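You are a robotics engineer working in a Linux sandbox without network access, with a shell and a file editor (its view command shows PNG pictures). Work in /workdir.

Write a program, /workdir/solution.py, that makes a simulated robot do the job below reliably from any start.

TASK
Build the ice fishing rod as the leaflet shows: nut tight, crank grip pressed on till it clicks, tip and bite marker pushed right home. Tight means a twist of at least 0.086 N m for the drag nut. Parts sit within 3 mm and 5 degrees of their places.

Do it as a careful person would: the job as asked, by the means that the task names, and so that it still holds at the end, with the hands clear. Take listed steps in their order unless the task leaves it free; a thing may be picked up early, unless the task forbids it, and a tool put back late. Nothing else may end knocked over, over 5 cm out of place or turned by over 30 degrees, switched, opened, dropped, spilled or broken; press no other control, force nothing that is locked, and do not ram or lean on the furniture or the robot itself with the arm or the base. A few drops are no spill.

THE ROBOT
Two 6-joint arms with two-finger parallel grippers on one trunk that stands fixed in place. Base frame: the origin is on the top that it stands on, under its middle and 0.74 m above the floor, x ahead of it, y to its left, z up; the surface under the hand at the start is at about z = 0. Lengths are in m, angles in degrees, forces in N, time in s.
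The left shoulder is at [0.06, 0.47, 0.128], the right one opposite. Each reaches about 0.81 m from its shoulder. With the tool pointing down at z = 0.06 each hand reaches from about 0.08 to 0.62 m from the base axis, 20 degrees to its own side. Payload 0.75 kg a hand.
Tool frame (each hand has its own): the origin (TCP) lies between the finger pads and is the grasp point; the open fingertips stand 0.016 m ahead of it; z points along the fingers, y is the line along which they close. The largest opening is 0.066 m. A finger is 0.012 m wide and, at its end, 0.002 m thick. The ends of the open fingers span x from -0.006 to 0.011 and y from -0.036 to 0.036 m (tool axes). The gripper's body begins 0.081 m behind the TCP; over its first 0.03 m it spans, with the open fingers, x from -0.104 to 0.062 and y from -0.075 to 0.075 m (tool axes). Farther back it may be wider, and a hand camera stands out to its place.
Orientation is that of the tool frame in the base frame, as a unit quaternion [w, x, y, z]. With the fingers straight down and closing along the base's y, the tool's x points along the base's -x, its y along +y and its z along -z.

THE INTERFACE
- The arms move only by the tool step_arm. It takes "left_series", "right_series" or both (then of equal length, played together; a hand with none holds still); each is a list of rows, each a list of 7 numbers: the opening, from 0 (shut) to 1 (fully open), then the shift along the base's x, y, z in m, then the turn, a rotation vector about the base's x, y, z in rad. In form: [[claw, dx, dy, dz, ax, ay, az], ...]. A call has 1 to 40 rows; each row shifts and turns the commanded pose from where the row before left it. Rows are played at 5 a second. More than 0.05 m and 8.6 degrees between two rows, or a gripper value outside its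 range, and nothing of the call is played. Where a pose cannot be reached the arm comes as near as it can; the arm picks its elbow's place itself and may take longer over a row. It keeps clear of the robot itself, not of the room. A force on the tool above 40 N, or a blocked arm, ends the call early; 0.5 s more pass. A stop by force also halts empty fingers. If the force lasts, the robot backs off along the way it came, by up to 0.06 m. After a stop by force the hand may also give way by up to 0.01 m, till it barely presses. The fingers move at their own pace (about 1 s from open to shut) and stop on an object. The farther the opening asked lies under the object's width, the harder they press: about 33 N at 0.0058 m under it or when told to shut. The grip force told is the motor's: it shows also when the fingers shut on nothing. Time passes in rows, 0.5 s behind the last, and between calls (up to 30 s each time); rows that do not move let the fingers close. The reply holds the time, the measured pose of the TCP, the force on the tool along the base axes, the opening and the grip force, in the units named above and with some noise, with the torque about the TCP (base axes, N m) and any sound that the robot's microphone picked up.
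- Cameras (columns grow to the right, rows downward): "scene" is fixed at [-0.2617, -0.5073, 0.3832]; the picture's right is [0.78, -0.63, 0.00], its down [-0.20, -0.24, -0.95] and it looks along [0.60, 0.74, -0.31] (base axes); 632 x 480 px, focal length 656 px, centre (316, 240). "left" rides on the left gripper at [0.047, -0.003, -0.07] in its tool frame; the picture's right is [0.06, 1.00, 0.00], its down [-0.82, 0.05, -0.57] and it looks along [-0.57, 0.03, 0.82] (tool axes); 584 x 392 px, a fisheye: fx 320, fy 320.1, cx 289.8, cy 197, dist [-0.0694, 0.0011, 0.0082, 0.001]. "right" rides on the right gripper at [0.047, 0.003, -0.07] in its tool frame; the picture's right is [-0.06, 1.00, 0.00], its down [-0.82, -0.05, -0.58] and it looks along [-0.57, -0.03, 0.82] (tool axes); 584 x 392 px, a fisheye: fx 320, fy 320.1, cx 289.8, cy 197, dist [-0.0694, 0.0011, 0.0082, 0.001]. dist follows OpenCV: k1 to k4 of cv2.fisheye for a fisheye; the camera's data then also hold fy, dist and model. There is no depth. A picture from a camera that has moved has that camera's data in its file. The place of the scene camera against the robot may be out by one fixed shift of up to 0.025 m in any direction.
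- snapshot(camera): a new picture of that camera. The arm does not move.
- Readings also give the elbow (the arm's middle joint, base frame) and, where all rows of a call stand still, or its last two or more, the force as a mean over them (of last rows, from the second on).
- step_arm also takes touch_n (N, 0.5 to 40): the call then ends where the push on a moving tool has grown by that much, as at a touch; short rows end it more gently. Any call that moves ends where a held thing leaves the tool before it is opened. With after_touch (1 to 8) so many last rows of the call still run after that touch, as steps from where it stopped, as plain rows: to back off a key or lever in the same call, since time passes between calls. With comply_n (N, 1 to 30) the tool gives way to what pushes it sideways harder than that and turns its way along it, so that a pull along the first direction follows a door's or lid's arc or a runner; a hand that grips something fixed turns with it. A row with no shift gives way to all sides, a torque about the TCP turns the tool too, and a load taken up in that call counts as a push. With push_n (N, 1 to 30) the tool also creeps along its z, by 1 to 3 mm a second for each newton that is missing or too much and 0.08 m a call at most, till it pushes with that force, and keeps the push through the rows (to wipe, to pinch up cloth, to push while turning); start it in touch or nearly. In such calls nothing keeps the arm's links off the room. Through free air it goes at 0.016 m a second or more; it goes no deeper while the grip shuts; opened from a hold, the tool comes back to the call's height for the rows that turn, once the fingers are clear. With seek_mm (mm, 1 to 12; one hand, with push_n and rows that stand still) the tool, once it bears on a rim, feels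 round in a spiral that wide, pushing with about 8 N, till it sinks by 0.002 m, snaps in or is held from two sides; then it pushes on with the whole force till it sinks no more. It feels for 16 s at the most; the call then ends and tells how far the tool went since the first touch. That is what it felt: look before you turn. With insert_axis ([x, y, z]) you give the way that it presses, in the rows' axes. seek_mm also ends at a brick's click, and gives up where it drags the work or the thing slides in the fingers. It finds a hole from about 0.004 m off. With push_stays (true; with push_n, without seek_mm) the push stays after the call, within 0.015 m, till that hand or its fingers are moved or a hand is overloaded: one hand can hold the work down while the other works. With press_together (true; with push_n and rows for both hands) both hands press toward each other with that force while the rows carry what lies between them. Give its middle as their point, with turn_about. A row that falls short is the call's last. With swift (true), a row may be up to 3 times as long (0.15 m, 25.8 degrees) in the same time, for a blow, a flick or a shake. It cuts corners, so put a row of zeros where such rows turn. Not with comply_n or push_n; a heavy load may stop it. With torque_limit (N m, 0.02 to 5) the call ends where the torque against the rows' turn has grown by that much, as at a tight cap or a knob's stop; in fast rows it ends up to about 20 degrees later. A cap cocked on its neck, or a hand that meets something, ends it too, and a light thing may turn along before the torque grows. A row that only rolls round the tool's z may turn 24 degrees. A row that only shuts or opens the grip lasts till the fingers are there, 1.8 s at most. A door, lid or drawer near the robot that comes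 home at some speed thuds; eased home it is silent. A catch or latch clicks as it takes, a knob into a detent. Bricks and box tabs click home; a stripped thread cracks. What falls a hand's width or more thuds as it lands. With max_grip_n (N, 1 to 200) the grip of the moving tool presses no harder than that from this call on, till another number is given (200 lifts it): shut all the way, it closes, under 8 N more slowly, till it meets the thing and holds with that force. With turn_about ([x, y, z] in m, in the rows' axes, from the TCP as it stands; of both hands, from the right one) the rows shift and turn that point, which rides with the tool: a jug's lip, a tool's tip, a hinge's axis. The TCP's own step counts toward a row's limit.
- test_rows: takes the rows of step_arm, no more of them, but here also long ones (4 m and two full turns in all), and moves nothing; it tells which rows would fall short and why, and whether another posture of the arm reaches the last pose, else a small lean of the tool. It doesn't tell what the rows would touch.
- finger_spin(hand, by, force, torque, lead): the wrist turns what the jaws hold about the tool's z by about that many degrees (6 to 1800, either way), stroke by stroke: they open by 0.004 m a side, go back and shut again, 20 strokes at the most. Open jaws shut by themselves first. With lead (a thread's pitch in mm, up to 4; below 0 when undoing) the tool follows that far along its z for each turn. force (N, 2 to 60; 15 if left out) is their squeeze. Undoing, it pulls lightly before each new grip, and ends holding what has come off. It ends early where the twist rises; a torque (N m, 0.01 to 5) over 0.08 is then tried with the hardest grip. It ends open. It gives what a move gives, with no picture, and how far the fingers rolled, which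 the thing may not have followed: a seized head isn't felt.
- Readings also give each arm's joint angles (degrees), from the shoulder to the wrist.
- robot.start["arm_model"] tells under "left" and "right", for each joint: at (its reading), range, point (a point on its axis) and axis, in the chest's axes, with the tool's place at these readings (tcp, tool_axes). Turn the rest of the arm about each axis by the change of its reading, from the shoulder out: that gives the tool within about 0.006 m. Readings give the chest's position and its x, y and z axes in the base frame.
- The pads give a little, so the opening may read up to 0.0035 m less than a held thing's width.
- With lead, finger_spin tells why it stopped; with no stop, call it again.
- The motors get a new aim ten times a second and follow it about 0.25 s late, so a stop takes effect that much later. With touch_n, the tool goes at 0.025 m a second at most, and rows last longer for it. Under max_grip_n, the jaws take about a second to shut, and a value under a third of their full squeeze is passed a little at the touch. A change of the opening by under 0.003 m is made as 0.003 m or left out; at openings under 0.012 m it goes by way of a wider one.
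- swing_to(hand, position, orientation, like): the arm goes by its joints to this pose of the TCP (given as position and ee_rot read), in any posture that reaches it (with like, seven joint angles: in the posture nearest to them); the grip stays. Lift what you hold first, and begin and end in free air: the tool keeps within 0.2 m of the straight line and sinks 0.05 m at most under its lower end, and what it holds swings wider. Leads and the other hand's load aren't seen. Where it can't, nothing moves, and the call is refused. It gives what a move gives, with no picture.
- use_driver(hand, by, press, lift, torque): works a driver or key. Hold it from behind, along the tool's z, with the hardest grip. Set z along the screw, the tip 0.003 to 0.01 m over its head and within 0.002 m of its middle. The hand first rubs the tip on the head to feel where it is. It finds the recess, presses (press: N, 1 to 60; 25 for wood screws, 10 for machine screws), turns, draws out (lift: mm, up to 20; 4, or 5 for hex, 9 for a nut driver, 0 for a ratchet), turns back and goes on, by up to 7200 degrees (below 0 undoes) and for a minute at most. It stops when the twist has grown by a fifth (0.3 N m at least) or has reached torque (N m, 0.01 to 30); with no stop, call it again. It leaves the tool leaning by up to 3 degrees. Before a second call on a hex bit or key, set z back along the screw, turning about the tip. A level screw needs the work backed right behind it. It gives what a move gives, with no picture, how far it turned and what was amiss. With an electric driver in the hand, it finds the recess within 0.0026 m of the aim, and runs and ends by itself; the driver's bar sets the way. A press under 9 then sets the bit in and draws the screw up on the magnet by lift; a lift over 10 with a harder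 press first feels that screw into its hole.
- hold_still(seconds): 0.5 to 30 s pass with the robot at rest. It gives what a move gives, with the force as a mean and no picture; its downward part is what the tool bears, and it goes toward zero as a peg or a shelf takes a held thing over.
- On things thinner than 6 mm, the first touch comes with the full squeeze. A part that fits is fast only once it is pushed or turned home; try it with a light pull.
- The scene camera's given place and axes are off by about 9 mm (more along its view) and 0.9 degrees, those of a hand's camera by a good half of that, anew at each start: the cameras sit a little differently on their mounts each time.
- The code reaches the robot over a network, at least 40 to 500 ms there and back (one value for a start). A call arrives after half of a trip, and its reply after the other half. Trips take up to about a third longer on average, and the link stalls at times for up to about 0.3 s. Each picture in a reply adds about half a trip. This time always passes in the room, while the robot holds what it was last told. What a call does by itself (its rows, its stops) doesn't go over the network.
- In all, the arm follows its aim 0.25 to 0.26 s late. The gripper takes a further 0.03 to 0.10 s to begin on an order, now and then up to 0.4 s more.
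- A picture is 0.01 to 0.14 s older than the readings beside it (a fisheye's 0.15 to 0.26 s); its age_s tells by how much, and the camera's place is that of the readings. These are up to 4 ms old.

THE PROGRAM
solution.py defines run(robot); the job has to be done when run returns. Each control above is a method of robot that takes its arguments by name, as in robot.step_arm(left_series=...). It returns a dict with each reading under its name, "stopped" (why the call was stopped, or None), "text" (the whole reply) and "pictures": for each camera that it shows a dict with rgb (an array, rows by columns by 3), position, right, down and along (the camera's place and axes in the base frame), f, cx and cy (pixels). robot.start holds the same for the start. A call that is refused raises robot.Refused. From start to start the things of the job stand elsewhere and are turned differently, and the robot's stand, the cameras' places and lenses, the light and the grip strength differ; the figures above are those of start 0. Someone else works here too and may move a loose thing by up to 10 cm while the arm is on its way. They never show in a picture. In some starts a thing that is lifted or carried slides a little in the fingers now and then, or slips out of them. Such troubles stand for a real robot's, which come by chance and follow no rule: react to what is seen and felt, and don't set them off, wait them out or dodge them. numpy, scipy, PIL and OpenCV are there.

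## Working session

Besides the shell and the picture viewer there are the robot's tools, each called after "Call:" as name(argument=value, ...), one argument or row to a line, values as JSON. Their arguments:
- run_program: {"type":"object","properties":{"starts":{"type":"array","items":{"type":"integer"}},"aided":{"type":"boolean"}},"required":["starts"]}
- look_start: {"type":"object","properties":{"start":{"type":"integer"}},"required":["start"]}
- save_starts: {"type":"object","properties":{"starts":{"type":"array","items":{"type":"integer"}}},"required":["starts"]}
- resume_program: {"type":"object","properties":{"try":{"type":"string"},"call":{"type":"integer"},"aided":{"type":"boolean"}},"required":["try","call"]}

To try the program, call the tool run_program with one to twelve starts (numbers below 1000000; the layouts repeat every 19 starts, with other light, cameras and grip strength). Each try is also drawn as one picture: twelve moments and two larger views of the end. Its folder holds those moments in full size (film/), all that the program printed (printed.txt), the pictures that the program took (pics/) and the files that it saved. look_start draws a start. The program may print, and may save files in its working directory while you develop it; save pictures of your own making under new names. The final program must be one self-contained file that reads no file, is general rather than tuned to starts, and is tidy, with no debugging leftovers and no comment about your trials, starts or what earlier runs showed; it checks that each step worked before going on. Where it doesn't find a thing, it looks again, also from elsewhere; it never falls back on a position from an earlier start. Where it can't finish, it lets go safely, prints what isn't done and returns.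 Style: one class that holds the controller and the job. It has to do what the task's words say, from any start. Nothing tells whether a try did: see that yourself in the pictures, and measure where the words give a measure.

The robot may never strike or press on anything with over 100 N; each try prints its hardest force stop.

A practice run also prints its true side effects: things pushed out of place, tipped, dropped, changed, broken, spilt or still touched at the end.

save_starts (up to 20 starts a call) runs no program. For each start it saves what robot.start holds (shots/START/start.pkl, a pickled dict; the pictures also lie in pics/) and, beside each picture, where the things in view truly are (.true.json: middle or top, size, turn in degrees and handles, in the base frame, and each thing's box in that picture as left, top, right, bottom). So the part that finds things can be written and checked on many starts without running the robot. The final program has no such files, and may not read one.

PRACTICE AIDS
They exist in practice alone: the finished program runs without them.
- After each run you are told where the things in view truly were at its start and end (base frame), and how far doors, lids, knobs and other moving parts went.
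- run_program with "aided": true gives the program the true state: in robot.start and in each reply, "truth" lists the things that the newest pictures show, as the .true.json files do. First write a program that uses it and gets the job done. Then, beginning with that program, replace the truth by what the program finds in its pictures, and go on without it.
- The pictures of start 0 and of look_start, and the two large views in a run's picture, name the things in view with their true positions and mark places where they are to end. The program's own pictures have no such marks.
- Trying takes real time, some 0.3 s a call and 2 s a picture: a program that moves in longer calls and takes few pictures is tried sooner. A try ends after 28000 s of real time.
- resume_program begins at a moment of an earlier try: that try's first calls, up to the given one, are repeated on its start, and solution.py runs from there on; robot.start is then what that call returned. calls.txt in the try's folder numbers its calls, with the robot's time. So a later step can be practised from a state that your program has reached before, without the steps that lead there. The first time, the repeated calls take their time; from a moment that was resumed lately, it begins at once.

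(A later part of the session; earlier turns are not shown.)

```bash
cd /workdir; cat $(ls -d runs/* | tail -1)/log.txt | cut -c1-200
```

```text
  [6] jaws left 32 -> 31.8 force 0.1
  [9] p1 track handle ok 0.86/0.53 s0 err [-6.5 -3.6  0. ] yaw -0.7
  [9] p1 track nut ok 0.75/1.00 s1 err [-6.5 -3.5 -0.1] on handle [-0.   0.1 32.9] axis [ 0.2 -0.7 57.3] TRUE z [0.033, 0.047] tilt 0
    hold 0 0 None [ -58.    15.2  116.5   -0.1   48.1 -149.2]
    hold 0 5 None [ -56.1   12.9  119.8   -4.    42.9 -144.6]
    hold 0 10 None [ -54.1   10.9  123.1   -9.4   37.9 -138.4]
    hold 0 15 None [ -51.8    9.2  126.4  -16.6   33.2 -130.1]
    hold 0 20 None [ -49.4    8.   129.5  -26.5   29.2 -118.9]
    hold 0 25 8.155583521530344 [ -46.7    7.2  132.5  -39.7   26.4 -104.3]
    hold 0 30 0.5799404477012245 [-43.9   7.1 135.3 -55.5  25.4 -86.7]
    hold 0 35 0.48626295328732194 [-41.    7.7 138.  -71.7  26.7 -68.3]
    hold 0 40 0.2875021121840991 [-37.9   9.  140.4 -85.6  30.1 -51.9]
    hold 0 45 6.8754610761523445 [-34.9  11.1 142.4 -96.2  35.2 -38.5]
    hold 3.141592653589793 0 None [-58.5  16.  115.4  -0.1  48.4  30.2]
    hold 3.141592653589793 5 None [-56.7  13.6 118.7  -4.   43.3  34.7]
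    hold 3.141592653589793 10 None [-54.7  11.5 122.1  -9.1  38.3  40.7]
    hold 3.141592653589793 15 None [-52.6   9.7 125.3 -16.1  33.6  48.7]
    hold 3.141592653589793 20 None [-50.2   8.3 128.5 -25.7  29.6  59.5]
    hold 3.141592653589793 25 None [-47.6   7.4 131.5 -38.5  26.7  73.6]
    hold 3.141592653589793 30 None [-44.8   7.1 134.4 -53.9  25.5  90.8]
    hold 3.141592653589793 35 None [-41.9   7.4 137.1 -70.1  26.5 108.9]
    hold 3.141592653589793 40 None [-38.9   8.5 139.6 -84.2  29.7 125.4]
    hold 3.141592653589793 45 2.981253671843433 [-35.9  10.3 141.8 -95.1  34.6 139.1]
  [12] p2 track handle ok 0.91/0.69 s1 err [-6.6 -4.3  0. ] yaw -0.7
  [19] jaws left 0 -> 25.9 force 33.3
== checkpoint held call 19 t 267.7 zero L [ 0.3  0.1 -0.4 -1.9  1.9  1.4] R [0. 0. 0. 0. 0. 0.]
  [22] p3 track handle ok 0.81/0.96 s3 err [-5.2 -2.7  0. ] yaw -0.9
  [22] p3 track nut ok 0.83/1.00 s1 err [-4.5 -2.7 -0.2] on handle [-0.   0.2 32.8] axis [-0.1 -0.6 57.3] TRUE z [0.033, 0.047] tilt 0
  [26] p4 track handle ok 0.75/0.79 s2 err [-4.3 -2.1  0. ] yaw -0.8
  [26] p4 track nut ok 0.79/1.00 s1 err [-4.  -2.5 -0. ] on handle [ 0.   0.1 33. ] axis [-0.4 -0.6 57.3] TRUE z [0.033, 0.047] tilt 0
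  [32] jaws right 0 -> 23.8 force 15.6
   roll -66.3622806193033 tq [ 15. -16.   2.] f [-2.8, -3.4, 0.0] pos [225.5  82.   59.9] w 23.8 L tq [ 15. -12.  -1.]
   roll -2.416388735629367 tq [-18.  21.   5.] f [10.3, 30.4, 1.6] pos [226.   82.2  59.9] w 23.8 L tq [ 12.   3. -10.]
   roll 61.50398803719794 tq [32. -7.  3.] f [-1.8, -7.0, -1.7] pos [227.2  81.1  59.8] w 23.4 L tq [ 12. -15.  -9.]
   roll 125.71937695414547 tq [-33.  19.   3.] f [3.3, 6.1, 1.0] pos [227.2  81.3  68.5] w 23.8 L tq [  4. -14.   3.]
  [37] jaws right 34 -> 33.6 force 0.1
  [40] p5 track handle ok 0.75/0.73 s9 err [-1.3 -1.3  0. ] yaw -0.2
  [40] p5 track nut ok 0.69/1.00 s0 err [-0.4  0.2 -5.1] on handle [-0.1  0.  32.9] axis [-0.6 -0.2 57.3] TRUE z [0.038, 0.053] tilt 3
    TRUE nut ([0.23, 0.084, 0.045], [0.038, 0.053], 'yaw', 24.0, 'tilt', 3)
    TRUE handle ([0.228, 0.116, 0.025], [-0.001, 0.051], 'yaw', -88.0, 'tilt', 3)
    TRUE spool ([0.23, 0.084, 0.029], [0.016, 0.043], 'yaw', 95.0, 'tilt', 3)
    TRUE brass ([0.23, 0.084, 0.032], [0.03, 0.034], 'yaw', -122.0, 'tilt', 3)
  [43] jaws right 0 -> 24.1 force 13.1
   roll -65.98062549212958 tq [ 18. -21.   5.] f [-6.9, -20.8, 0.0] pos [229.4  83.3  53.6] w 24.099999999999998 L tq [  5. -16.  -4.]
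   roll -2.27375583433196 tq [-24.  20.   7.] f [6.3, 22.2, 6.7] pos [229.3  83.3  54. ] w 24.099999999999998 L tq [-10.  -6.  -7.]
   roll 61.403428919414914 tq [-19.  11.   4.] f [6.0, 21.2, 6.5] pos [229.2  83.2  54.1] w 24.099999999999998 L tq [-5. -8. -4.]
   roll 125.24814957949243 tq [24. -8.  3.] f [-9.7, -27.8, 0.0] pos [229.6  83.2  57.1] w 24.099999999999998 L tq [-14.  -9.  -2.]
  [48] jaws right 34 -> 33.9 force 0.1
  [51] p6 track handle ok 0.77/0.79 s0 err [-0.9  0.5  0. ] yaw 0.7
  [51] p6 track nut ok 0.75/1.00 s1 err [-0.6 -0.2 -0.9] on handle [-0.   0.1 32.1] axis [-0.7 -0.2 57.3] TRUE z [0.033, 0.047] tilt 1
    TRUE nut ([0.23, 0.084, 0.04], [0.033, 0.047], 'yaw', 133.0, 'tilt', 1)
    TRUE handle ([0.229, 0.116, 0.021], [-0.001, 0.043], 'yaw', -88.0, 'tilt', 1)
    TRUE spool ([0.23, 0.084, 0.025], [0.012, 0.038], 'yaw', 101.0, 'tilt', 1)
    TRUE brass ([0.229, 0.084, 0.028], [0.026, 0.029], 'yaw', -116.0, 'tilt', 1)
  [55] jaws right 0 -> 0.0 force 15.8
   roll -66.14914309301689 tq [-27.  16.   3.] f [8.6, 28.5, 3.4] pos [230.1  83.3  61.1] w 0.0 L tq [ 2.  2. -3.]
   roll -2.3542388675265196 tq [12.  3.  2.] f [4.2, 12.5, -2.6] pos [231.1  82.   61.1] w 0.0 L tq [ 1. -4. -6.]
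   roll 61.700100341691304 tq [30.  1.  2.] f [-0.8, -1.3, -3.6] pos [231.9  82.9  61.8] w 0.0 L tq [-10.   0.  -9.]
   roll 125.64382867370091 tq [-17.  15.   6.] f [9.7, 27.7, 2.4] pos [231.2  82.1  62.3] w 0.0 L tq [ -3.   1. -10.]
  [60] jaws right 34 -> 33.9 force 0.0
  [63] p7 track handle ok 0.77/0.78 s2 err [-0.6  0.2  0. ] yaw 0.7
  [63] p7 track nut ok 0.77/1.00 s1 err [-0.5  0.2 -0. ] on handle [-0.1  0.1 32. ] axis [-0.6 -0.4 57.3] TRUE z [0.032, 0.046] tilt 0
    TRUE nut ([0.23, 0.083, 0.039], [0.032, 0.046], 'yaw', 120.0, 'tilt', 0)
    TRUE handle ([0.229, 0.116, 0.02], [0.0, 0.041], 'yaw', -88.0, 'tilt', 0)
    TRUE spool ([0.23, 0.084, 0.023], [0.011, 0.036], 'yaw', 101.0, 'tilt', 0)
    TRUE brass ([0.229, 0.083, 0.026], [0.025, 0.027], 'yaw', -116.0, 'tilt', 0)
  [74] jaws right 0 -> 23.4 force 12.5
   roll -66.32517642400617 tq [  4. -11.  -1.] f [1.4, -1.7, 9.6] pos [231.3  82.4  54.1] w 23.4 L tq [-21.  10.  -1.]
   roll -2.309284279943611 tq [-56.   0.   7.] f [7.1, 16.3, 12.5] pos [231.6  83.1  52.9] w 23.8 L tq [-21.  22.  -6.]
   roll 61.9100023353814 tq [-52.  -3.   3.] f [6.2, 17.7, 12.8] pos [231.1  83.9  52.7] w 23.4 L tq [-23.   6.  -4.]
   roll 126.1759684860565 tq [-28.  17.   2.] f [2.1, 1.4, 4.6] pos [231.3  84.7  52.4] w 23.4 L tq [-17.   5.  -3.]
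  [79] jaws right 34 -> 33.6 force 0.1
  [82] p8 track handle ok 0.79/0.87 s2 err [-2.4 -0.7  0. ] yaw 0.2
  [82] p8 track nut ok 0.75/1.00 s0 err [-1.4 -0.1  0.2] on handle [-0.1  0.1 31.2] axis [-0.7 -0.4 57.3] TRUE z [0.031, 0.045] tilt 1
    TRUE nut ([0.232, 0.084, 0.038], [0.031, 0.045], 'yaw', -105.0, 'tilt', 1)
    TRUE handle ([0.231, 0.117, 0.021], [-0.001, 0.042], 'yaw', -87.0, 'tilt', 1)
    TRUE spool ([0.232, 0.084, 0.024], [0.011, 0.036], 'yaw', 102.0, 'tilt', 1)
    TRUE brass ([0.232, 0.084, 0.026], [0.025, 0.027], 'yaw', -115.0, 'tilt', 1)
  [93] jaws right 0 -> 24.1 force 12.6
   roll -65.98490637755192 tq [  2. -11.   5.] f [1.0, 5.5, 7.0] pos [231.5  83.7  47.5] w 24.099999999999998 L tq [-23.  11.   3.]
   roll -2.010519657092562 tq [5. 1. 5.] f [2.6, 12.8, 7.1] pos [231.6  83.3  47.3] w 24.099999999999998 L tq [-15.  -3.   2.]
   roll 61.89886262258921 tq [23. -2.  3.] f [-4.6, -9.3, 1.5] pos [231.9  83.6  47. ] w 24.099999999999998 L tq [-34.  -2.   1.]
   roll 125.89574262269646 tq [ 29. -21.   2.] f [-9.8, -25.6, -0.1] pos [231.5  83.7  47. ] w 24.099999999999998 L tq [-2. -3.  8.]
  [98] jaws right 34 -> 33.9 force 0.1
  [101] p9 track handle ok 0.78/0.86 s1 err [-0.6 -0.4  0. ] yaw 0.6
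  [101] p9 track nut ok 0.73/1.00 s0 err [-0.8 -0.2  1. ] on handle [-0.1  0.1 31. ] axis [-0.7 -0.5 57.3] TRUE z [0.03, 0.045] tilt 0
    TRUE nut ([0.232, 0.084, 0.038], [0.03, 0.045], 'yaw', -2.0, 'tilt', 0)
    TRUE handle ([0.23, 0.117, 0.02], [0.0, 0.041], 'yaw', -87.0, 'tilt', 0)
    TRUE spool ([0.231, 0.084, 0.024], [0.011, 0.036], 'yaw', 140.0, 'tilt', 0)
    TRUE brass ([0.231, 0.083, 0.026], [0.025, 0.027], 'yaw', -77.0, 'tilt', 0)
  [112] jaws right 0 -> 23.8 force 13.0
   roll -65.80524440344475 tq [-32.   0.   6.] f [9.6, 27.7, 1.9] pos [232.9  82.6  57.3] w 23.4 L tq [-16.  18.  -5.]
   roll -1.8094894460790847 tq [-32.  -8.   3.] f [6.3, 18.0, 0.5] pos [232.9  82.6  57.3] w 23.4 L tq [-22.  27.  -2.]
   roll 62.49804213965543 tq [-12.   2.   7.] f [1.8, 7.5, -2.6] pos [231.9  84.3  59.8] w 23.4 L tq [7. 7. 7.]
   roll 126.83101604686526 tq [26. 12.  2.] f [-6.6, -14.3, -9.1] pos [229.8  85.   60.2] w 23.4 L tq [  3. -29.  16.]
  [117] jaws right 34 -> 33.6 force 0.0
  [120] p10 track handle ok 0.77/0.77 s1 err [ 0.5 -0.8  0. ] yaw 1.2
  [120] p10 track nut ok 0.77/1.00 s3 err [-0.1 -0.2 -1.1] on handle [-0.   0.  29.9] axis [-0.8 -0.4 57.3] TRUE z [0.031, 0.046] tilt 1
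    TRUE nut ([0.231, 0.084, 0.038], [0.031, 0.046], 'yaw', 106.0, 'tilt', 1)
    TRUE handle ([0.229, 0.117, 0.022], [-0.001, 0.044], 'yaw', -88.0, 'tilt', 1)
    TRUE spool ([0.23, 0.083, 0.025], [0.012, 0.038], 'yaw', 140.0, 'tilt', 1)
    TRUE brass ([0.23, 0.083, 0.028], [0.026, 0.029], 'yaw', -77.0, 'tilt', 1)
== checkpoint spun call 120 t 442.5 zero L [ 1.   0.1 -0.3 -1.9  1.9  1.4] R [ 1.5  0.1  0.1 -3.  -1.3 -0.4]
calls 120 pictures 10 t 442.5 cpu 3
```

```bash
cd /workdir; ls; ls runs | tail -20; wc -l src/*; cat mk.sh; cat src/geo.py src/eng.py src/pal.py src/fit.py
```

```text
__pycache__
an1.py
an2.py
ba.py
ba_finger.py
crop.py
dev.py
devv.py
err.py
err2.py
exp
kin0.py
lib0.py
m2.py
mk.sh
mont.py
pics
runs
sh.py
shots
solution.py
src
start0
stats.py
t_det.py
tab.py
006_start2
007_start2
008_start0
008_start1
008_start2
008_start3
008_start4
008_start5
008_start6
008_start7
008_start8
008_start9
009_start1
010_start1
011_start1
011_start2
011_start5
011_start6
012_start5
013_start5
  116 src/arm0.py
  361 src/ctl.py
  140 src/eng.py
   38 src/fing.py
  109 src/fit.py
   71 src/geo.py
  239 src/job.py
   58 src/kin.py
   13 src/pal.py
  150 src/parts.py
   75 src/wrap.py
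 1370 total
#!/bin/bash
# mk.sh [experiment file]: builds solution.py
cd /workdir
cat src/geo.py src/eng.py src/pal.py src/fit.py src/fing.py src/kin.py src/parts.py src/ctl.py src/job.py > solution.py
if [ -n "$1" ]; then cat src/wrap.py "$1" >> solution.py; fi
python -m py_compile solution.py && wc -l solution.py
from types import SimpleNamespace as Record

import cv2
import numpy as np
from scipy.ndimage import percentile_filter
from scipy.spatial import ConvexHull
from scipy.spatial.transform import Rotation

MM, DEG = 0.001, np.pi / 180
UP = np.array([0.0, 0.0, 1.0])


# ---------------------------------------------------------------- geometry

def turn(vector):
    return Rotation.from_rotvec(vector).as_matrix()


def turn_vector(matrix):
    return Rotation.from_matrix(matrix).as_rotvec()


def rot_x(angle):
    c, s = np.cos(angle), np.sin(angle)
    return np.array([[1, 0, 0], [0, c, -s], [0, s, c]])


def rot_y(angle):
    c, s = np.cos(angle), np.sin(angle)
    return np.array([[c, 0, s], [0, 1, 0], [-s, 0, c]])


def rot_z(angle):
    c, s = np.cos(angle), np.sin(angle)
    return np.array([[c, -s, 0], [s, c, 0], [0, 0, 1]])


def pose(rotation=np.eye(3), position=(0, 0, 0)):
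    frame = np.eye(4)
    frame[:3, :3], frame[:3, 3] = rotation, position
    return frame


def offset(x=0.0, y=0.0, z=0.0):
    return pose(position=(x, y, z))


def inverse(frame):
    return pose(frame[:3, :3].T, -frame[:3, :3].T @ frame[:3, 3])


def carry(frame, points):
    return np.asarray(points) @ frame[:3, :3].T + frame[:3, 3]


def unit(vectors):
    return vectors / (np.linalg.norm(vectors, axis=-1, keepdims=True) + 1e-12)


def heading(vector):
    return np.arctan2(vector[1], vector[0])


def wrap(angle):
    return (angle + np.pi) % (2 * np.pi) - np.pi


def swing(start, end):
    """The shortest rotation that takes one direction to another."""
    normal = np.cross(start, end)
    return turn(unit(normal) * np.arctan2(np.linalg.norm(normal), np.dot(start, end)))


# ---------------------------------------------------------------- shapes

def solid(colour, points):
    """A convex piece: its corners, its faces' planes, and its edges with the faces that meet there."""
    points = np.asarray(points, float)
    hull = ConvexHull(points)
    _, first, face = np.unique(hull.equations.round(5) + 0.0, axis=0, return_index=True, return_inverse=True)
    face = face.ravel()
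    own, corner = np.divmod(np.arange(3 * len(face)), 3)
    other = hull.neighbors[own, corner]
    keep = (own < other) & (face[own] != face[other])
    edges = np.c_[hull.simplices[own, (corner + 1) % 3], hull.simplices[own, (corner + 2) % 3]]
    middle = (points.min(0) + points.max(0)) / 2
    return Record(colour=colour, points=points, planes=hull.equations[first], edges=edges[keep],
                  faces=np.c_[face[own], face[other]][keep], middle=middle,
                  radius=np.linalg.norm(points - middle, axis=1).max())


def lathe(colour, profile, frame=np.eye(4), sides=36):
    """A round piece about the frame's z, from (height, radius) pairs in mm."""
    angles = np.arange(sides) * 2 * np.pi / sides
    points = [(r * np.cos(a), r * np.sin(a), z) for z, r in profile for a in angles]
    return solid(colour, carry(frame, np.array(points) * MM))


def block(colour, low, high, bevel=0.0):
    """A box between two corners in mm, with bevelled edges."""
    middle, half = np.add(low, high) / 2, np.subtract(high, low) / 2
    signs = np.array([(x, y, z) for x in (-1, 1) for y in (-1, 1) for z in (-1, 1)])
    return solid(colour, np.vstack([middle + signs * (half - bevel * (1 - e)) for e in np.eye(3)]) * MM)


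def skin(solids, spacing=0.012):
    """Points along the edges of solids, about that far apart."""
    points = []
    for piece in solids:
        dense = np.vstack([np.linspace(*ends, int(np.linalg.norm(ends[1] - ends[0]) / spacing) + 2)
                           for ends in piece.points[piece.edges]])
        points.append(dense[np.unique((2 * dense / spacing).round(), axis=0, return_index=True)[1]])
    return np.vstack(points)


def distance_to(pieces, points, margins=0.0, limit=0.04):
    """The least distance from points to the (solid, frame) pieces beyond each point's margin, up to a limit."""
    margins = np.broadcast_to(margins, len(points))
    for piece, frame in pieces:
        near = np.linalg.norm(points - carry(frame, piece.middle), axis=1) < piece.radius + limit + margins
        if near.any():
            beyond = carry(inverse(frame), points[near]) @ piece.planes[:, :3].T + piece.planes[:, 3]
            limit = min(limit, (beyond.max(1) - margins[near]).min())
    return limit


# ---------------------------------------------------------------- cameras

def bent(view, angle):
    k, square = view.dist, angle * angle
    return angle * (1 + square * (k[0] + square * (k[1] + square * (k[2] + square * k[3]))))


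def to_pixels(view, points):
    local = (points - view.pose[:3, 3]) @ view.pose[:3, :3]
    aside = np.hypot(local[..., 0], local[..., 1]) + 1e-12
    angle = np.minimum(np.arctan2(aside, local[..., 2]), 1.6)
    return view.centre + view.focal * (bent(view, angle) / aside)[..., None] * local[..., :2]


def to_rays(view, pixels):
    flat = (np.asarray(pixels, float) - view.centre) / view.focal
    table = np.linspace(0, 1.6, 800)
    angle = np.interp(np.linalg.norm(flat, axis=-1), bent(view, table), table)[..., None]
    return np.concatenate([unit(flat) * np.sin(angle), np.cos(angle)], -1) @ view.pose[:3, :3].T


def to_level(view, pixels, height):
    """Where the pixels' rays meet the level plane at that height."""
    rays, eye = to_rays(view, pixels), view.pose[:3, 3]
    return eye + rays * ((height - eye[2]) / np.minimum(rays[..., 2], -0.05))[..., None]


def sample(image, pixels):
    pixels = pixels.astype(np.float32)
    return cv2.remap(image, pixels[..., 0], pixels[..., 1], cv2.INTER_LINEAR, borderMode=cv2.BORDER_REPLICATE)


def first_hit(eye, rays, pieces):
    """For each ray, the number of the first of the (solid, frame) pieces that it meets, or -1, and how far."""
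    which, depth = np.full(len(rays), -1), np.full(len(rays), np.inf)
    for number, (piece, frame) in enumerate(pieces):
        start, ways = carry(inverse(frame), eye), rays @ frame[:3, :3]
        toward = piece.middle - start
        near = np.flatnonzero(toward @ toward - np.maximum(ways @ toward, 0) ** 2 < piece.radius ** 2)
        slope = ways[near] @ piece.planes[:, :3].T
        meet = -(piece.planes[:, :3] @ start + piece.planes[:, 3]) / np.where(slope == 0, 1e-12, slope)
        enter = np.where(slope < 0, meet, 0).max(1)
        hit = (enter < np.where(slope >= 0, meet, np.inf).min(1)) & (enter < depth[near])
        which[near[hit]], depth[near[hit]] = number, enter[hit]
    return which, depth


def outline(view, solids, frame, others=(), count=260):
    """Points on the visible colour borders of a part, with their outward normals in the picture."""
    eye = view.pose[:3, 3]
    local_eye = carry(inverse(frame), eye)
    starts, ends, owners = [], [], []
    for number, piece in enumerate(solids):
        if piece.colour:
            front = piece.planes[:, :3] @ local_eye + piece.planes[:, 3] > 0
            edges = piece.edges[front[piece.faces[:, 0]] != front[piece.faces[:, 1]]]
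            starts.append(piece.points[edges[:, 0]])
            ends.append(piece.points[edges[:, 1]])
            owners.append(np.full(len(edges), number))
    starts, ends, owners = np.vstack(starts), np.vstack(ends), np.concatenate(owners)
    lengths = np.linalg.norm(unit(starts - local_eye) - unit(ends - local_eye), axis=1) * view.focal[0]
    total = np.cumsum(lengths)
    spacing = max(total[-1] / count, 1.5)
    along = np.arange(spacing / 2, total[-1], spacing)
    edge = np.searchsorted(total, along)
    share = ((total[edge] - along) / lengths[edge])[:, None]
    points, owner = ends[edge] + share * (starts[edge] - ends[edge]), owners[edge]
    out = unit(np.cross(starts[edge] - local_eye, ends[edge] - local_eye))
    middles = np.array([piece.middle for piece in solids])[owner]
    out *= np.sign(np.sum(out * (points - middles), 1))[:, None]
    pixels = to_pixels(view, carry(frame, points))
    tangent = unit(to_pixels(view, carry(frame, points + 1e-5 * unit(ends[edge] - starts[edge]))) - pixels)
    normals = tangent[:, ::-1] * (1, -1)
    normals *= np.sign(np.sum(normals * (to_pixels(view, carry(frame, points + 1e-5 * out)) - pixels), 1))[:, None]
    pieces = [(piece, frame) for piece in solids] + list(others)
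    colours = np.array([piece.colour or '' for piece, _ in pieces] + ['open'])
    inner, _ = first_hit(eye, to_rays(view, pixels - 1.5 * normals), pieces)
    outer, behind = first_hit(eye, to_rays(view, pixels + 1.5 * normals), pieces)
    distance = np.linalg.norm(points - local_eye, axis=1)
    keep = (colours[inner] == colours[owner]) & (inner < len(solids)) & (colours[outer] != colours[owner])
    keep &= (behind > distance - MM) & (colours[outer] != '')
    wanted = colours[owner[keep]]
    keep &= sample(view.free, pixels[None])[0] > 0.99
    return Record(points=points[keep], pixels=pixels[keep], normals=normals[keep], owner=owner[keep],
                  inside=colours[owner[keep]], outside=colours[outer[keep]], wanted=wanted)
CONTRAST = np.array([[0.33, 1.0, 0.0], [0.34, -1.0, -1.0], [0.33, 0.0, 1.0]])
FAINT = 0.015
PALETTE = {  # usual tone and its spread
    'green': ((-0.85, -0.44, -0.21), (0.55, 0.14, 0.09)),
    'red': ((-0.7, 0.88, -0.02), (0.6, 0.26, 0.11)),
    'black': ((-1.45, 0.02, 0.03), (0.33, 0.12, 0.12)),
    'cork': ((-0.3, 0.19, -0.29), (0.4, 0.05, 0.075)),
    'brass': ((-0.75, 0.25, -0.9), (0.5, 0.09, 0.2)),
    'yellow': ((-0.3, 0.08, -0.87), (0.35, 0.07, 0.2)),
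    'orange': ((-0.65, 0.66, -0.78), (0.45, 0.11, 0.2)),
    'white': ((0.3, 0.01, 0.025), (0.3, 0.05, 0.05)),
    'wood': ((-0.6, 0.35, -0.35), (0.35, 0.06, 0.08)),
}


# ---------------------------------------------------------------- seeing

def tones(rgb):
    """Log brightness, and log red and blue against green."""
    logs = np.log(np.maximum(rgb, 0) + 0.06)
    return np.stack([logs.mean(-1), logs[..., 0] - logs[..., 1], logs[..., 2] - logs[..., 1]], -1)


def unlike(colour, tone):
    """How far tones lie from a colour of the palette, in its spreads."""
    usual, spread = PALETTE[colour]
    return np.linalg.norm((tone - usual) / spread, axis=-1)


def borders_on(colour, own, beyond):
    """How well two tones pass for that colour and for something else next to it, from 0 to 1."""
    near, far = unlike(colour, own), unlike(colour, beyond)
    return np.exp(-0.5 * np.maximum(near - 2, 0) ** 2) * np.clip(0.15 + (far - near) / 0.8, 0.05, 1)


def make_view(picture, frame):
    """A picture with its camera, its colours balanced on the table top."""
    rgb = cv2.GaussianBlur(picture['rgb'].astype(np.float32) / 255, (0, 0), 0.6)
    some = rgb[::3, ::3].reshape(-1, 3)
    light, red, blue = tones(some).T
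    plain = (light > np.percentile(light, 95) - 0.55) & (red < 0.22) & (red > -0.1) & (blue > -0.3)
    white = np.median(some[plain] if plain.sum() > 100 else some, axis=0)
    view = Record(rgb=rgb / white, pose=frame, dist=picture['dist'], centre=np.array([picture['cx'], picture['cy']]),
                  focal=np.array([picture['f'], picture['fy']]), maps={})
    rows, columns = np.indices(rgb.shape[:2])
    inside = np.hypot(columns - view.centre[0], rows - view.centre[1]) < 0.95 * view.focal[0]
    view.free = np.pad(inside[3:-3, 3:-3], 3).astype(np.float32)
    return view


def find_borders(view, marks, reach):
    """Look along each mark's normal for its colour border: how far out it lies, and how clear it is."""
    steps = np.arange(-reach - 3, reach + 3.01, 0.5)
    line = marks.pixels[:, None] + steps[:, None] * marks.normals[:, None]
    aside = (marks.normals[:, ::-1] * (1, -1))[:, None]
    colours = sum(sample(view.rgb, line + k * aside) for k in (-1, 0, 1)) / 3
    tone = tones(colours)
    inner, outer = (tone[:, :-12] + tone[:, 2:-10]) / 2, (tone[:, 10:-2] + tone[:, 12:]) / 2
    fits = np.ones(inner.shape[:2])
    known = np.isin(marks.inside, list(PALETTE))
    for colour in PALETTE:
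        for rows, own, beyond in ((marks.inside == colour, inner, outer), ((marks.outside == colour) & ~known, outer, inner)):
            if rows.any():
                fits[rows] = borders_on(colour, own[rows], beyond[rows])
    slope = np.linalg.norm((colours[:, 7:-5] - colours[:, 5:-7]) @ CONTRAST, axis=-1)
    slope /= np.sqrt(colours[:, 6:-6].mean(-1) + 0.15)
    peak = np.zeros(slope.shape, bool)
    peak[:, 1:-1] = (slope[:, 1:-1] >= slope[:, :-2]) & (slope[:, 1:-1] > slope[:, 2:])
    clear = peak * fits * slope ** 2 / (slope ** 2 + FAINT ** 2)
    best = np.argmax(clear * np.sqrt(slope) / (1 + 0.5 * (steps[6:-6] / reach) ** 2), 1).clip(1, slope.shape[1] - 2)
    rows = np.arange(len(best))
    before, at, after = (slope[rows, best + k] for k in (-1, 0, 1))
    between = np.clip((before - after) / (2 * (before - 2 * at + after) - 1e-9), -1, 1)
    return steps[6:-6][best] + 0.5 * between, clear[rows, best]


def pixel_slopes(view, marks, frame, centre):
    """How far each mark moves along its normal with a shift of the part and a turn about the centre."""
    points = carry(frame, marks.points)
    moved = np.stack([to_pixels(view, points + 1e-6 * e) for e in np.eye(3)], 1) - to_pixels(view, points)[:, None]
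    slopes = np.sum(moved * marks.normals[:, None], -1) / 1e-6
    return np.c_[slopes, np.cross(points - centre, slopes)]


def change(frame, step, centre):
    """The frame turned about the centre and shifted."""
    rotation = turn(step[3:])
    return pose(rotation, centre + step[:3] - rotation @ centre) @ frame


def difference(frame, other, middle):
    """The shift of the part's middle and the turn that lead from the other frame to this one."""
    return np.r_[carry(frame, middle) - carry(other, middle), turn_vector(frame[:3, :3] @ other[:3, :3].T)]


def fit(view, part, frame, prior, firmness, others=(), reaches=(8, 5, 3, 2, 2)):
    """Move a part's frame till its outline lies on the picture's borders, held by a prior of that information."""
    for reach in reaches:
        marks = outline(view, part.solids, frame, others)
        if len(marks.points) < 12:
            return Record(frame=frame, score=0.0, seen=0.0, information=np.zeros((6, 6)))
        gaps, clear = find_borders(view, marks, reach)
        centre = carry(frame, part.middle)
        slopes = pixel_slopes(view, marks, frame, centre)
        drift, step = difference(frame, prior, part.middle), np.zeros(6)
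        for width in np.geomspace(reach, max(0.25 * reach, 0.7), 5):
            weights = clear / (1 + ((gaps - slopes @ step) / width) ** 2) ** 2 / (0.6 + 0.35 * reach) ** 2
            information = slopes.T @ (weights[:, None] * slopes)
            step = np.linalg.solve(information + firmness, slopes.T @ (weights * gaps) - firmness @ drift)
        frame = change(frame, step, centre)
    support = clear * np.exp(-0.5 * (gaps - slopes @ step) ** 2)
    return Record(frame=frame, score=support.mean(), seen=len(gaps) / len(marks.wanted), information=information,
                  pull=firmness @ (drift + step), marks=marks, support=support)


def firm(shift, tilt, spin, axis=UP, rise=None):
    """The information of a prior from its spreads: across and along an axis, against and about it."""
    along = np.outer(axis, axis)
    information = np.zeros((6, 6))
    information[:3, :3] = (np.eye(3) - along) / shift ** 2 + along / (rise or shift) ** 2
    information[3:, 3:] = (np.eye(3) - along) / tilt ** 2 + along / spin ** 2
    return information
```

```bash
cd /workdir; cat src/fing.py src/kin.py src/parts.py
```

```text
# ---------------------------------------------------------------- the hands

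OPENING = 0.066


def finger_solids(width, colour=None):
    """Both fingers at that opening in the tool frame: the tapered ends, then the knuckles."""
    end = [(x, y, 16) for x in (-1.2, 8.7) for y in (0, 1.6)] + [(x, y, -14) for x in (-12.1, 14.4) for y in (3, 15.6)]
    knuckle = [(x, y, -14) for x in (-12, 15) for y in (3, 16)] + [(x, y, -34) for x in (-19, 24) for y in (5, 44)]
    knuckle += [(x, y, -62) for x in (-26, 30) for y in (7, 52)]
    return [solid(shade, (np.array(points) + (0, width / 2 / MM, 0)) * (1, side, 1) * MM)
            for points, shade in ((end, colour), (knuckle, None)) for side in (-1, 1)]


def hand_shape(width):
    """The hand at that opening: its solids, points on them, and the room that each point is to keep."""
    fingers = finger_solids(width)
    body = [block(None, (-38, -75, -115), (38, 75, -81)), block(None, (25, -22, -110), (62, 22, -64)),
            block(None, (-108, -28, -160), (-20, 28, -88)), block(None, (-45, -45, -230), (45, 45, -115))]
    groups = [(skin(fingers[:2], 0.005), MM), (skin(fingers[2:]), 4 * MM), (skin(body, 0.016), 8 * MM)]
    return Record(solids=fingers + body, points=np.vstack([points for points, _ in groups]),
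                  margins=np.concatenate([np.full(len(points), margin) for points, margin in groups]))


def pointing(position, yaw, lean=0.0, side=0.0):
    """A tool pose with the fingers down and the camera toward the yaw; a positive lean dips the camera's side."""
    return pose(rot_z(yaw) @ np.diag([1.0, -1.0, -1.0]) @ rot_y(-lean) @ rot_x(side), position)


def finger_mask(view, solids, frame, margin=3):
    """Which pixels the fingers leave free."""
    rows, columns = view.free.shape
    grid = np.stack(np.meshgrid(np.arange(0.5, columns, 2), np.arange(0.5, rows, 2)), -1)
    which, _ = first_hit(view.pose[:3, 3], to_rays(view, grid.reshape(-1, 2)), [(piece, frame) for piece in solids])
    free = cv2.resize((which < 0).reshape(grid.shape[:2]).astype(np.float32), (columns, rows))
    return cv2.erode((free > 0.5).astype(np.float32), np.ones((2 * margin + 1,) * 2, np.uint8))


# ---------------------------------------------------------------- the arms' kinematics

UPPER_ARM, FOREARM, WRIST_TO_TCP = 0.3059, 0.3, 0.1997
JOINT_LOW = np.array([-170, -88, 14, -170, 14, -170]) * DEG
JOINT_HIGH = np.array([170, 78, 160, 170, 120, 168]) * DEG
STIFFNESS = np.array([130, 120, 210, 45, 85, 16])
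LEAST_RETURN = np.array([0.025, 0.07, 0.05, 0.08, 0.08, 0.3]) * DEG
ZERO_SPREAD = np.array([1.0, 0.7, 0.8, 2.5, 2.0, 2.5]) * DEG
SAG_SPREAD = np.array([0.15, 0.2, 0.2, 0.3, 0.3, 0.3]) * DEG


def forward(shoulder, joints):
    upper = rot_z(joints[0]) @ rot_y(joints[1])
    fore = upper @ rot_y(joints[2])
    tool = fore @ rot_z(joints[3]) @ rot_y(joints[4]) @ rot_z(joints[5])
    return pose(tool, shoulder + UPPER_ARM * upper[:, 2] + FOREARM * fore[:, 2] + WRIST_TO_TCP * tool[:, 2])


def backward(shoulder, tool):
    """The joint angles for a tool pose, with the elbow up."""
    wrist = tool[:3, 3] - WRIST_TO_TCP * tool[:3, 2] - shoulder
    bend = np.arccos(np.clip((wrist @ wrist - UPPER_ARM ** 2 - FOREARM ** 2) / (2 * UPPER_ARM * FOREARM), -1, 1))
    lift = np.arctan2(np.hypot(*wrist[:2]), wrist[2]) - np.arctan2(FOREARM * np.sin(bend), UPPER_ARM + FOREARM * np.cos(bend))
    rest = (rot_z(heading(wrist)) @ rot_y(lift + bend)).T @ tool[:3, :3]
    return np.array([heading(wrist), lift, bend, np.arctan2(rest[1, 2], rest[0, 2]),
                     np.arccos(np.clip(rest[2, 2], -1, 1)), np.arctan2(rest[2, 1], -rest[2, 0])])


def jacobian(shoulder, joints, point):
    """How a point that rides with the tool shifts, and how the tool turns, with each joint."""
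    tool = forward(shoulder, joints)
    local = carry(inverse(tool), point)
    return np.array([difference(forward(shoulder, joints + 1e-5 * e), tool, local) for e in np.eye(6)]).T / 1e-5


def slack(joints):
    """How far the joints stay from their limits."""
    return min((joints - JOINT_LOW).min(), (JOINT_HIGH - joints).min())


def friction(joints):
    """How far each joint trails its aim when it moves."""
    reach = UPPER_ARM * np.sin(joints[1]) + FOREARM * np.sin(joints[1] + joints[2])
    return np.array([0.17, 0.28 + 1.85 * reach, 0.5, 0.1, 0.24, 0.2]) * DEG


def straight(shoulder, start, goal, step):
    """Joint angles along a straight line between two tool poses, turning as the joints would."""
    first, last = backward(shoulder, start), backward(shoulder, goal)
    count = int(max(np.linalg.norm(goal[:3, 3] - start[:3, 3]) / step, np.abs(last - first).max() / (8 * DEG))) + 1
    path = []
    for share in np.arange(1, count + 1) / count:
        even = first + share * (last - first)
        joints = backward(shoulder, pose(forward(shoulder, even)[:3, :3], start[:3, 3] + share * (goal - start)[:3, 3]))
        path.append(joints if slack(joints) > -4 * DEG and np.abs(joints - even).max() < 50 * DEG else even)
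    return path


# ---------------------------------------------------------------- the parts

LYING = pose(rot_y(90 * DEG))
ROD_AXIS = offset(z=13.6 * MM) @ LYING
SPINDLE_TOP, SOCKET_MOUTH = 40.5 * MM, 84.3 * MM
PIN_RADIUS, PIN_TOP, SPOOL_TOP = 22.6 * MM, 24 * MM, 13 * MM
CRANK_LENGTH, PLUG_LENGTH, TIP_LENGTH = 25 * MM, 27 * MM, 200 * MM


REACHES = (10, 7, 5, 3, 2, 2)
POST, FOOT = lathe(None, [(0, 52), (400, 52)], sides=12), lathe(None, [(0, 112), (60, 112)], sides=16)
BOARD, TIP_REST = block(None, (-115, -30, 0), (85, 30, 8)), block(None, (-10, -62, 0), (180, 18, 8))
SURVEY_POSES = [(0.17, 0.22, -12), (0.27, 0.26, 0), (0.33, 0.26, 8), (0.17, -0.14, -12), (0.3, -0.14, 4),
                (0.2, -0.32, -12), (0.24, 0.05, -8), (0.3, 0.42, 0), (0.38, 0.36, 10), (0.33, -0.3, 8)]


def make_part(title, solids, middle, colour, area, levels, lying=False, width=0.0, grip=(0, 0, 0, 0), tilt=1, least=0.6):
    """A part: its shape, and for finding it its main colour, that colour's area and its middle's heights at rest."""
    return Record(title=title, solids=solids, middle=np.array(middle) * MM, colour=colour, area=area * MM * MM,
                  levels=np.array(levels) * MM, lying=lying, width=width * MM, skin=skin(solids),
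                  grip_spot=np.array([0, 0, grip[0]]) * MM, grip_depth=grip[1] * MM, grip_aside=grip[2] * MM,
                  grip_above=grip[3] * MM, tilt=tilt, least=least, laid_out=2 if colour in ('black', 'white') else 1,
                  frame=None, carrier=None, home=None, touched=False)


def make_parts():
    """All parts, each with z along its own axis and the origin at the end that goes on first."""
    def face(colour, height, radius):
        return lathe(colour, [(height - 0.05, radius), (height + 0.05, radius)], sides=24)

    handle = [lathe('green', [(0, 35), (6, 35), (7.1, 33.9)], sides=48),
              block('green', (31.1, -10.6, -0.5), (52.3, 10.6, 24.7), 2.2),
              block('green', (-50.2, -11.9, -0.5), (-32.2, 11.9, 25.5), 2.2),
              lathe('green', [(50, 9.55), (83.7, 9.55), (84.3, 9)], ROD_AXIS),
              lathe('cork', [(-150.3, 11.4), (-144.7, 13.6), (-100, 14.1), (-49.7, 12.3)], ROD_AXIS),
              lathe(None, [(7, 4), (25.5, 4), (39, 3.2), (40.5, 2)], sides=12)]
    spool = [lathe('red', [(11.8, 29.3), (13, 29.3)], sides=48), lathe('red', [(0, 29.3), (1.3, 29.3)], sides=48),
             lathe('line', [(1.3, 27.3), (11.8, 27.3)]), face('hole', 13, 4.27)]
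    nut = [lathe('black', [(4, 12.55), (12.7, 12.55), (14, 11.2)]), lathe(None, [(0, 7), (4, 7)], sides=12),
           face('brass', 14, 5.45)]
    tip = [lathe('black', [(0, 2.5), (1.5, 4), (27.5, 4)]), lathe('black', [(27, 6.9), (52, 6.9), (56.7, 3.5)]),
           lathe('yellow', [(56.2, 2.33), (197.3, 1.9), (200, 0.8)], sides=16)]
    marker = [lathe('orange', [(0, 5.6), (24.2, 5.6), (27.2, 3.1)]), lathe(None, [(27.2, 1.3), (51.2, 1.3)], sides=8),
              lathe('red', [(51.2, 1.9), (52.7, 3.4), (56.3, 3.4), (57.8, 1.9)], sides=16)]
    crank = [lathe('white', [(0, 5.2), (0.9, 6.05), (22.1, 6.5), (25, 4.6)])]
    cork = [lathe('cork', [(0, 15.95), (3, 15.95)]), face('hole', 3, 4.7)]
    brass = [lathe('brass', [(0, 10.8), (2, 10.8)]), face('hole', 2, 4.85)]
    return {
        'handle': make_part('handle', handle, (8, 0, 12), 'green', 5200, [12], False, 23.8, (0, 16, 3, 16), 0.3),
        'cork': make_part('cork washer', cork, (0, 0, 1.5), 'cork', 760, [19.5, 9.5, 1.5], False, 32, (1.5, 12.5, 3, 8), 1.5, 0.72),
        'spool': make_part('spool', spool, (0, 0, 11), 'red', 2700, [11], False, 58, (4, 16, 3, 13), 0.3),
        'brass': make_part('brass washer', brass, (0, 0, 1), 'brass', 320, [19, 9, 1], False, 22, (1, 13, 3, 8), 1.5),
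        'nut': make_part('drag nut', nut, (0, 0, 10), 'black', 520, [10, 18], False, 25, (8, 16, 0, 10), 1),
        'crank': make_part('crank grip', crank, (0, 0, 12.5), 'white', 300, [6.5, 14.5], True, 13, (15, 12, 3, 12), 5, 0.5),
        'tip': make_part('tip', tip, (0, 0, 42), 'yellow', 620, [20, 6], True, 14, (42, 11, 3, 14), 1),
        'marker': make_part('bite marker', marker, (0, 0, 13), 'orange', 290, [20, 5.5], True, 11, (17, 12, 3, 12), 2)}


def resting(part, spot, yaw):
    """The frame of a part that rests level with its middle at that spot."""
    rotation = rot_z(yaw) @ (LYING[:3, :3] if part.lying else np.eye(3))
    return pose(rotation, spot - rotation @ part.middle)


def yaw_of(part, frame):
    return heading(frame[:3, 2 if part.lying else 0])


def colour_map(view, colour):
    """How much each pixel looks like that colour, from 0 to 1; white counts where it outshines its surroundings."""
    if colour not in view.maps:
        tone = tones(view.rgb)
        view.maps[colour] = np.exp(-0.25 * unlike(colour, tone) ** 2)
        if colour == 'white':
            light = cv2.GaussianBlur(tone[..., 0] + 2 * tone[..., 2], (0, 0), 1)
            stride = int(np.clip(2 / view.pose[2, 3], 4, 22))
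            around = cv2.resize(percentile_filter(light[::stride, ::stride], 70, 13), light.shape[::-1])
            view.maps[colour] = np.clip((light - around) / 0.2, 0, 1) * (unlike(colour, tone * (0, 1, 1) + (0.3, 0, 0)) < 2)
    return view.maps[colour].astype(np.float32)


def slide(view, part, frame, span, others=()):
    """Move a frame across the line of sight to where its outline encloses its colours best."""
    marks = outline(view, part.solids, frame, others, 120)
    if len(marks.points) < 10:
        return frame
    steps = np.linspace(-span, span, 31)
    shifts = np.stack(np.meshgrid(steps, steps), -1).reshape(-1, 1, 2)
    total = -0.1 * len(marks.points) * np.linalg.norm(shifts[:, 0], axis=1) / span
    for colour in set(marks.inside) & set(PALETTE):
        shade, own = colour_map(view, colour) * view.free, marks.inside == colour
        for side in (-1, 1):
            total -= side * sample(shade, shifts + marks.pixels[own] + 2 * side * marks.normals[own]).sum(1)
    middle = carry(frame, marks.points).mean(0)
    ray = to_rays(view, to_pixels(view, middle) + shifts[np.argmax(total), 0])
    return offset(*(view.pose[:3, 3] + ray * np.linalg.norm(middle - view.pose[:3, 3]) - middle)) @ frame


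def blob_guesses(view, part):
    """Frames in which the part might rest, from patches of its colour that have about its size."""
    mask = ((colour_map(view, part.colour) > 0.45) * view.free).astype(np.uint8)
    count, labels, stats, _ = cv2.connectedComponentsWithStats(cv2.morphologyEx(mask, cv2.MORPH_CLOSE, np.ones((3, 3))))
    eye, found = view.pose[:3, 3], []
    for label in np.flatnonzero(stats[1:, cv2.CC_STAT_AREA] > 25) + 1:
        spots = to_level(view, np.argwhere(labels == label)[:, ::-1], part.levels[0])
        centre = spots.mean(0)
        distance = np.linalg.norm(centre - eye)
        size = len(spots) * (distance / view.focal[0]) ** 2 * np.sqrt(distance / abs(eye[2] - centre[2])) / part.area
        if not (0.25 < size < 2.5 and distance < 0.6):
            continue
        way = np.append(np.linalg.eigh(np.cov(spots[:, :2].T))[1][:, 1], 0)
        if part.colour == 'yellow':
            guesses = [resting(part, centre + side * way * shift, heading(side * way)) for side in (1, -1)
                       for along in [(spots - centre) @ way * side] for shift in (along.min() - 0.015, along.max() - 0.158)]
        else:
            sides = (1, -1) if part.lying or part.colour == 'green' else (1,)
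            guesses = [resting(part, centre, heading(side * way)) for side in sides]
        found.append((abs(np.log(size)), guesses))
    return [guess for _, guesses in sorted(found, key=lambda entry: entry[0])[:6] for guess in guesses]


def fit_resting(view, part, guess, span, others=()):
    """Fit a part that lies about level, starting near the guess."""
    frame = slide(view, part, guess, span, others)
    prior = resting(part, carry(frame, part.middle), yaw_of(part, frame))
    firmness = firm(0.015, 2 * DEG, 15 * DEG, rise=0.006)
    found = fit(view, part, prior, prior, firmness, others, REACHES)
    height = carry(found.frame, part.middle)[2]
    distance = np.linalg.norm(found.frame[:3, 3] - view.pose[:3, 3])
    if np.abs(height - part.levels).min() > 0.012 + 0.05 * distance:
        found.score = 0.0
    found.merit = merit(view, part, found) if found.score else 0.0
    return found


def merit(view, part, found):
    """How surely a fit is that part, with nothing else to go by: all its colours seen, bordered and filled."""
    marks, shares = found.marks, []
    for colour in {piece.colour for piece in part.solids} & set(PALETTE):
        own = marks.inside == colour
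        if own.sum() < 3:
            return 0.0
        shares.append(found.support[own].mean() * min(1.0, 0.35 + own.sum() / np.sum(marks.wanted == colour)))
    own = marks.inside == part.colour
    depth = 3 * MM / np.linalg.norm(carry(found.frame, part.middle) - view.pose[:3, 3]) * view.focal[0]
    inward = marks.normals[own] * (depth if part.colour == 'white' else 2)
    fill = sample(colour_map(view, part.colour), (marks.pixels[own] - inward)[None]).mean()
    return np.sqrt(min(shares) * np.mean(shares)) * min(1.0, 2 * fill)
```

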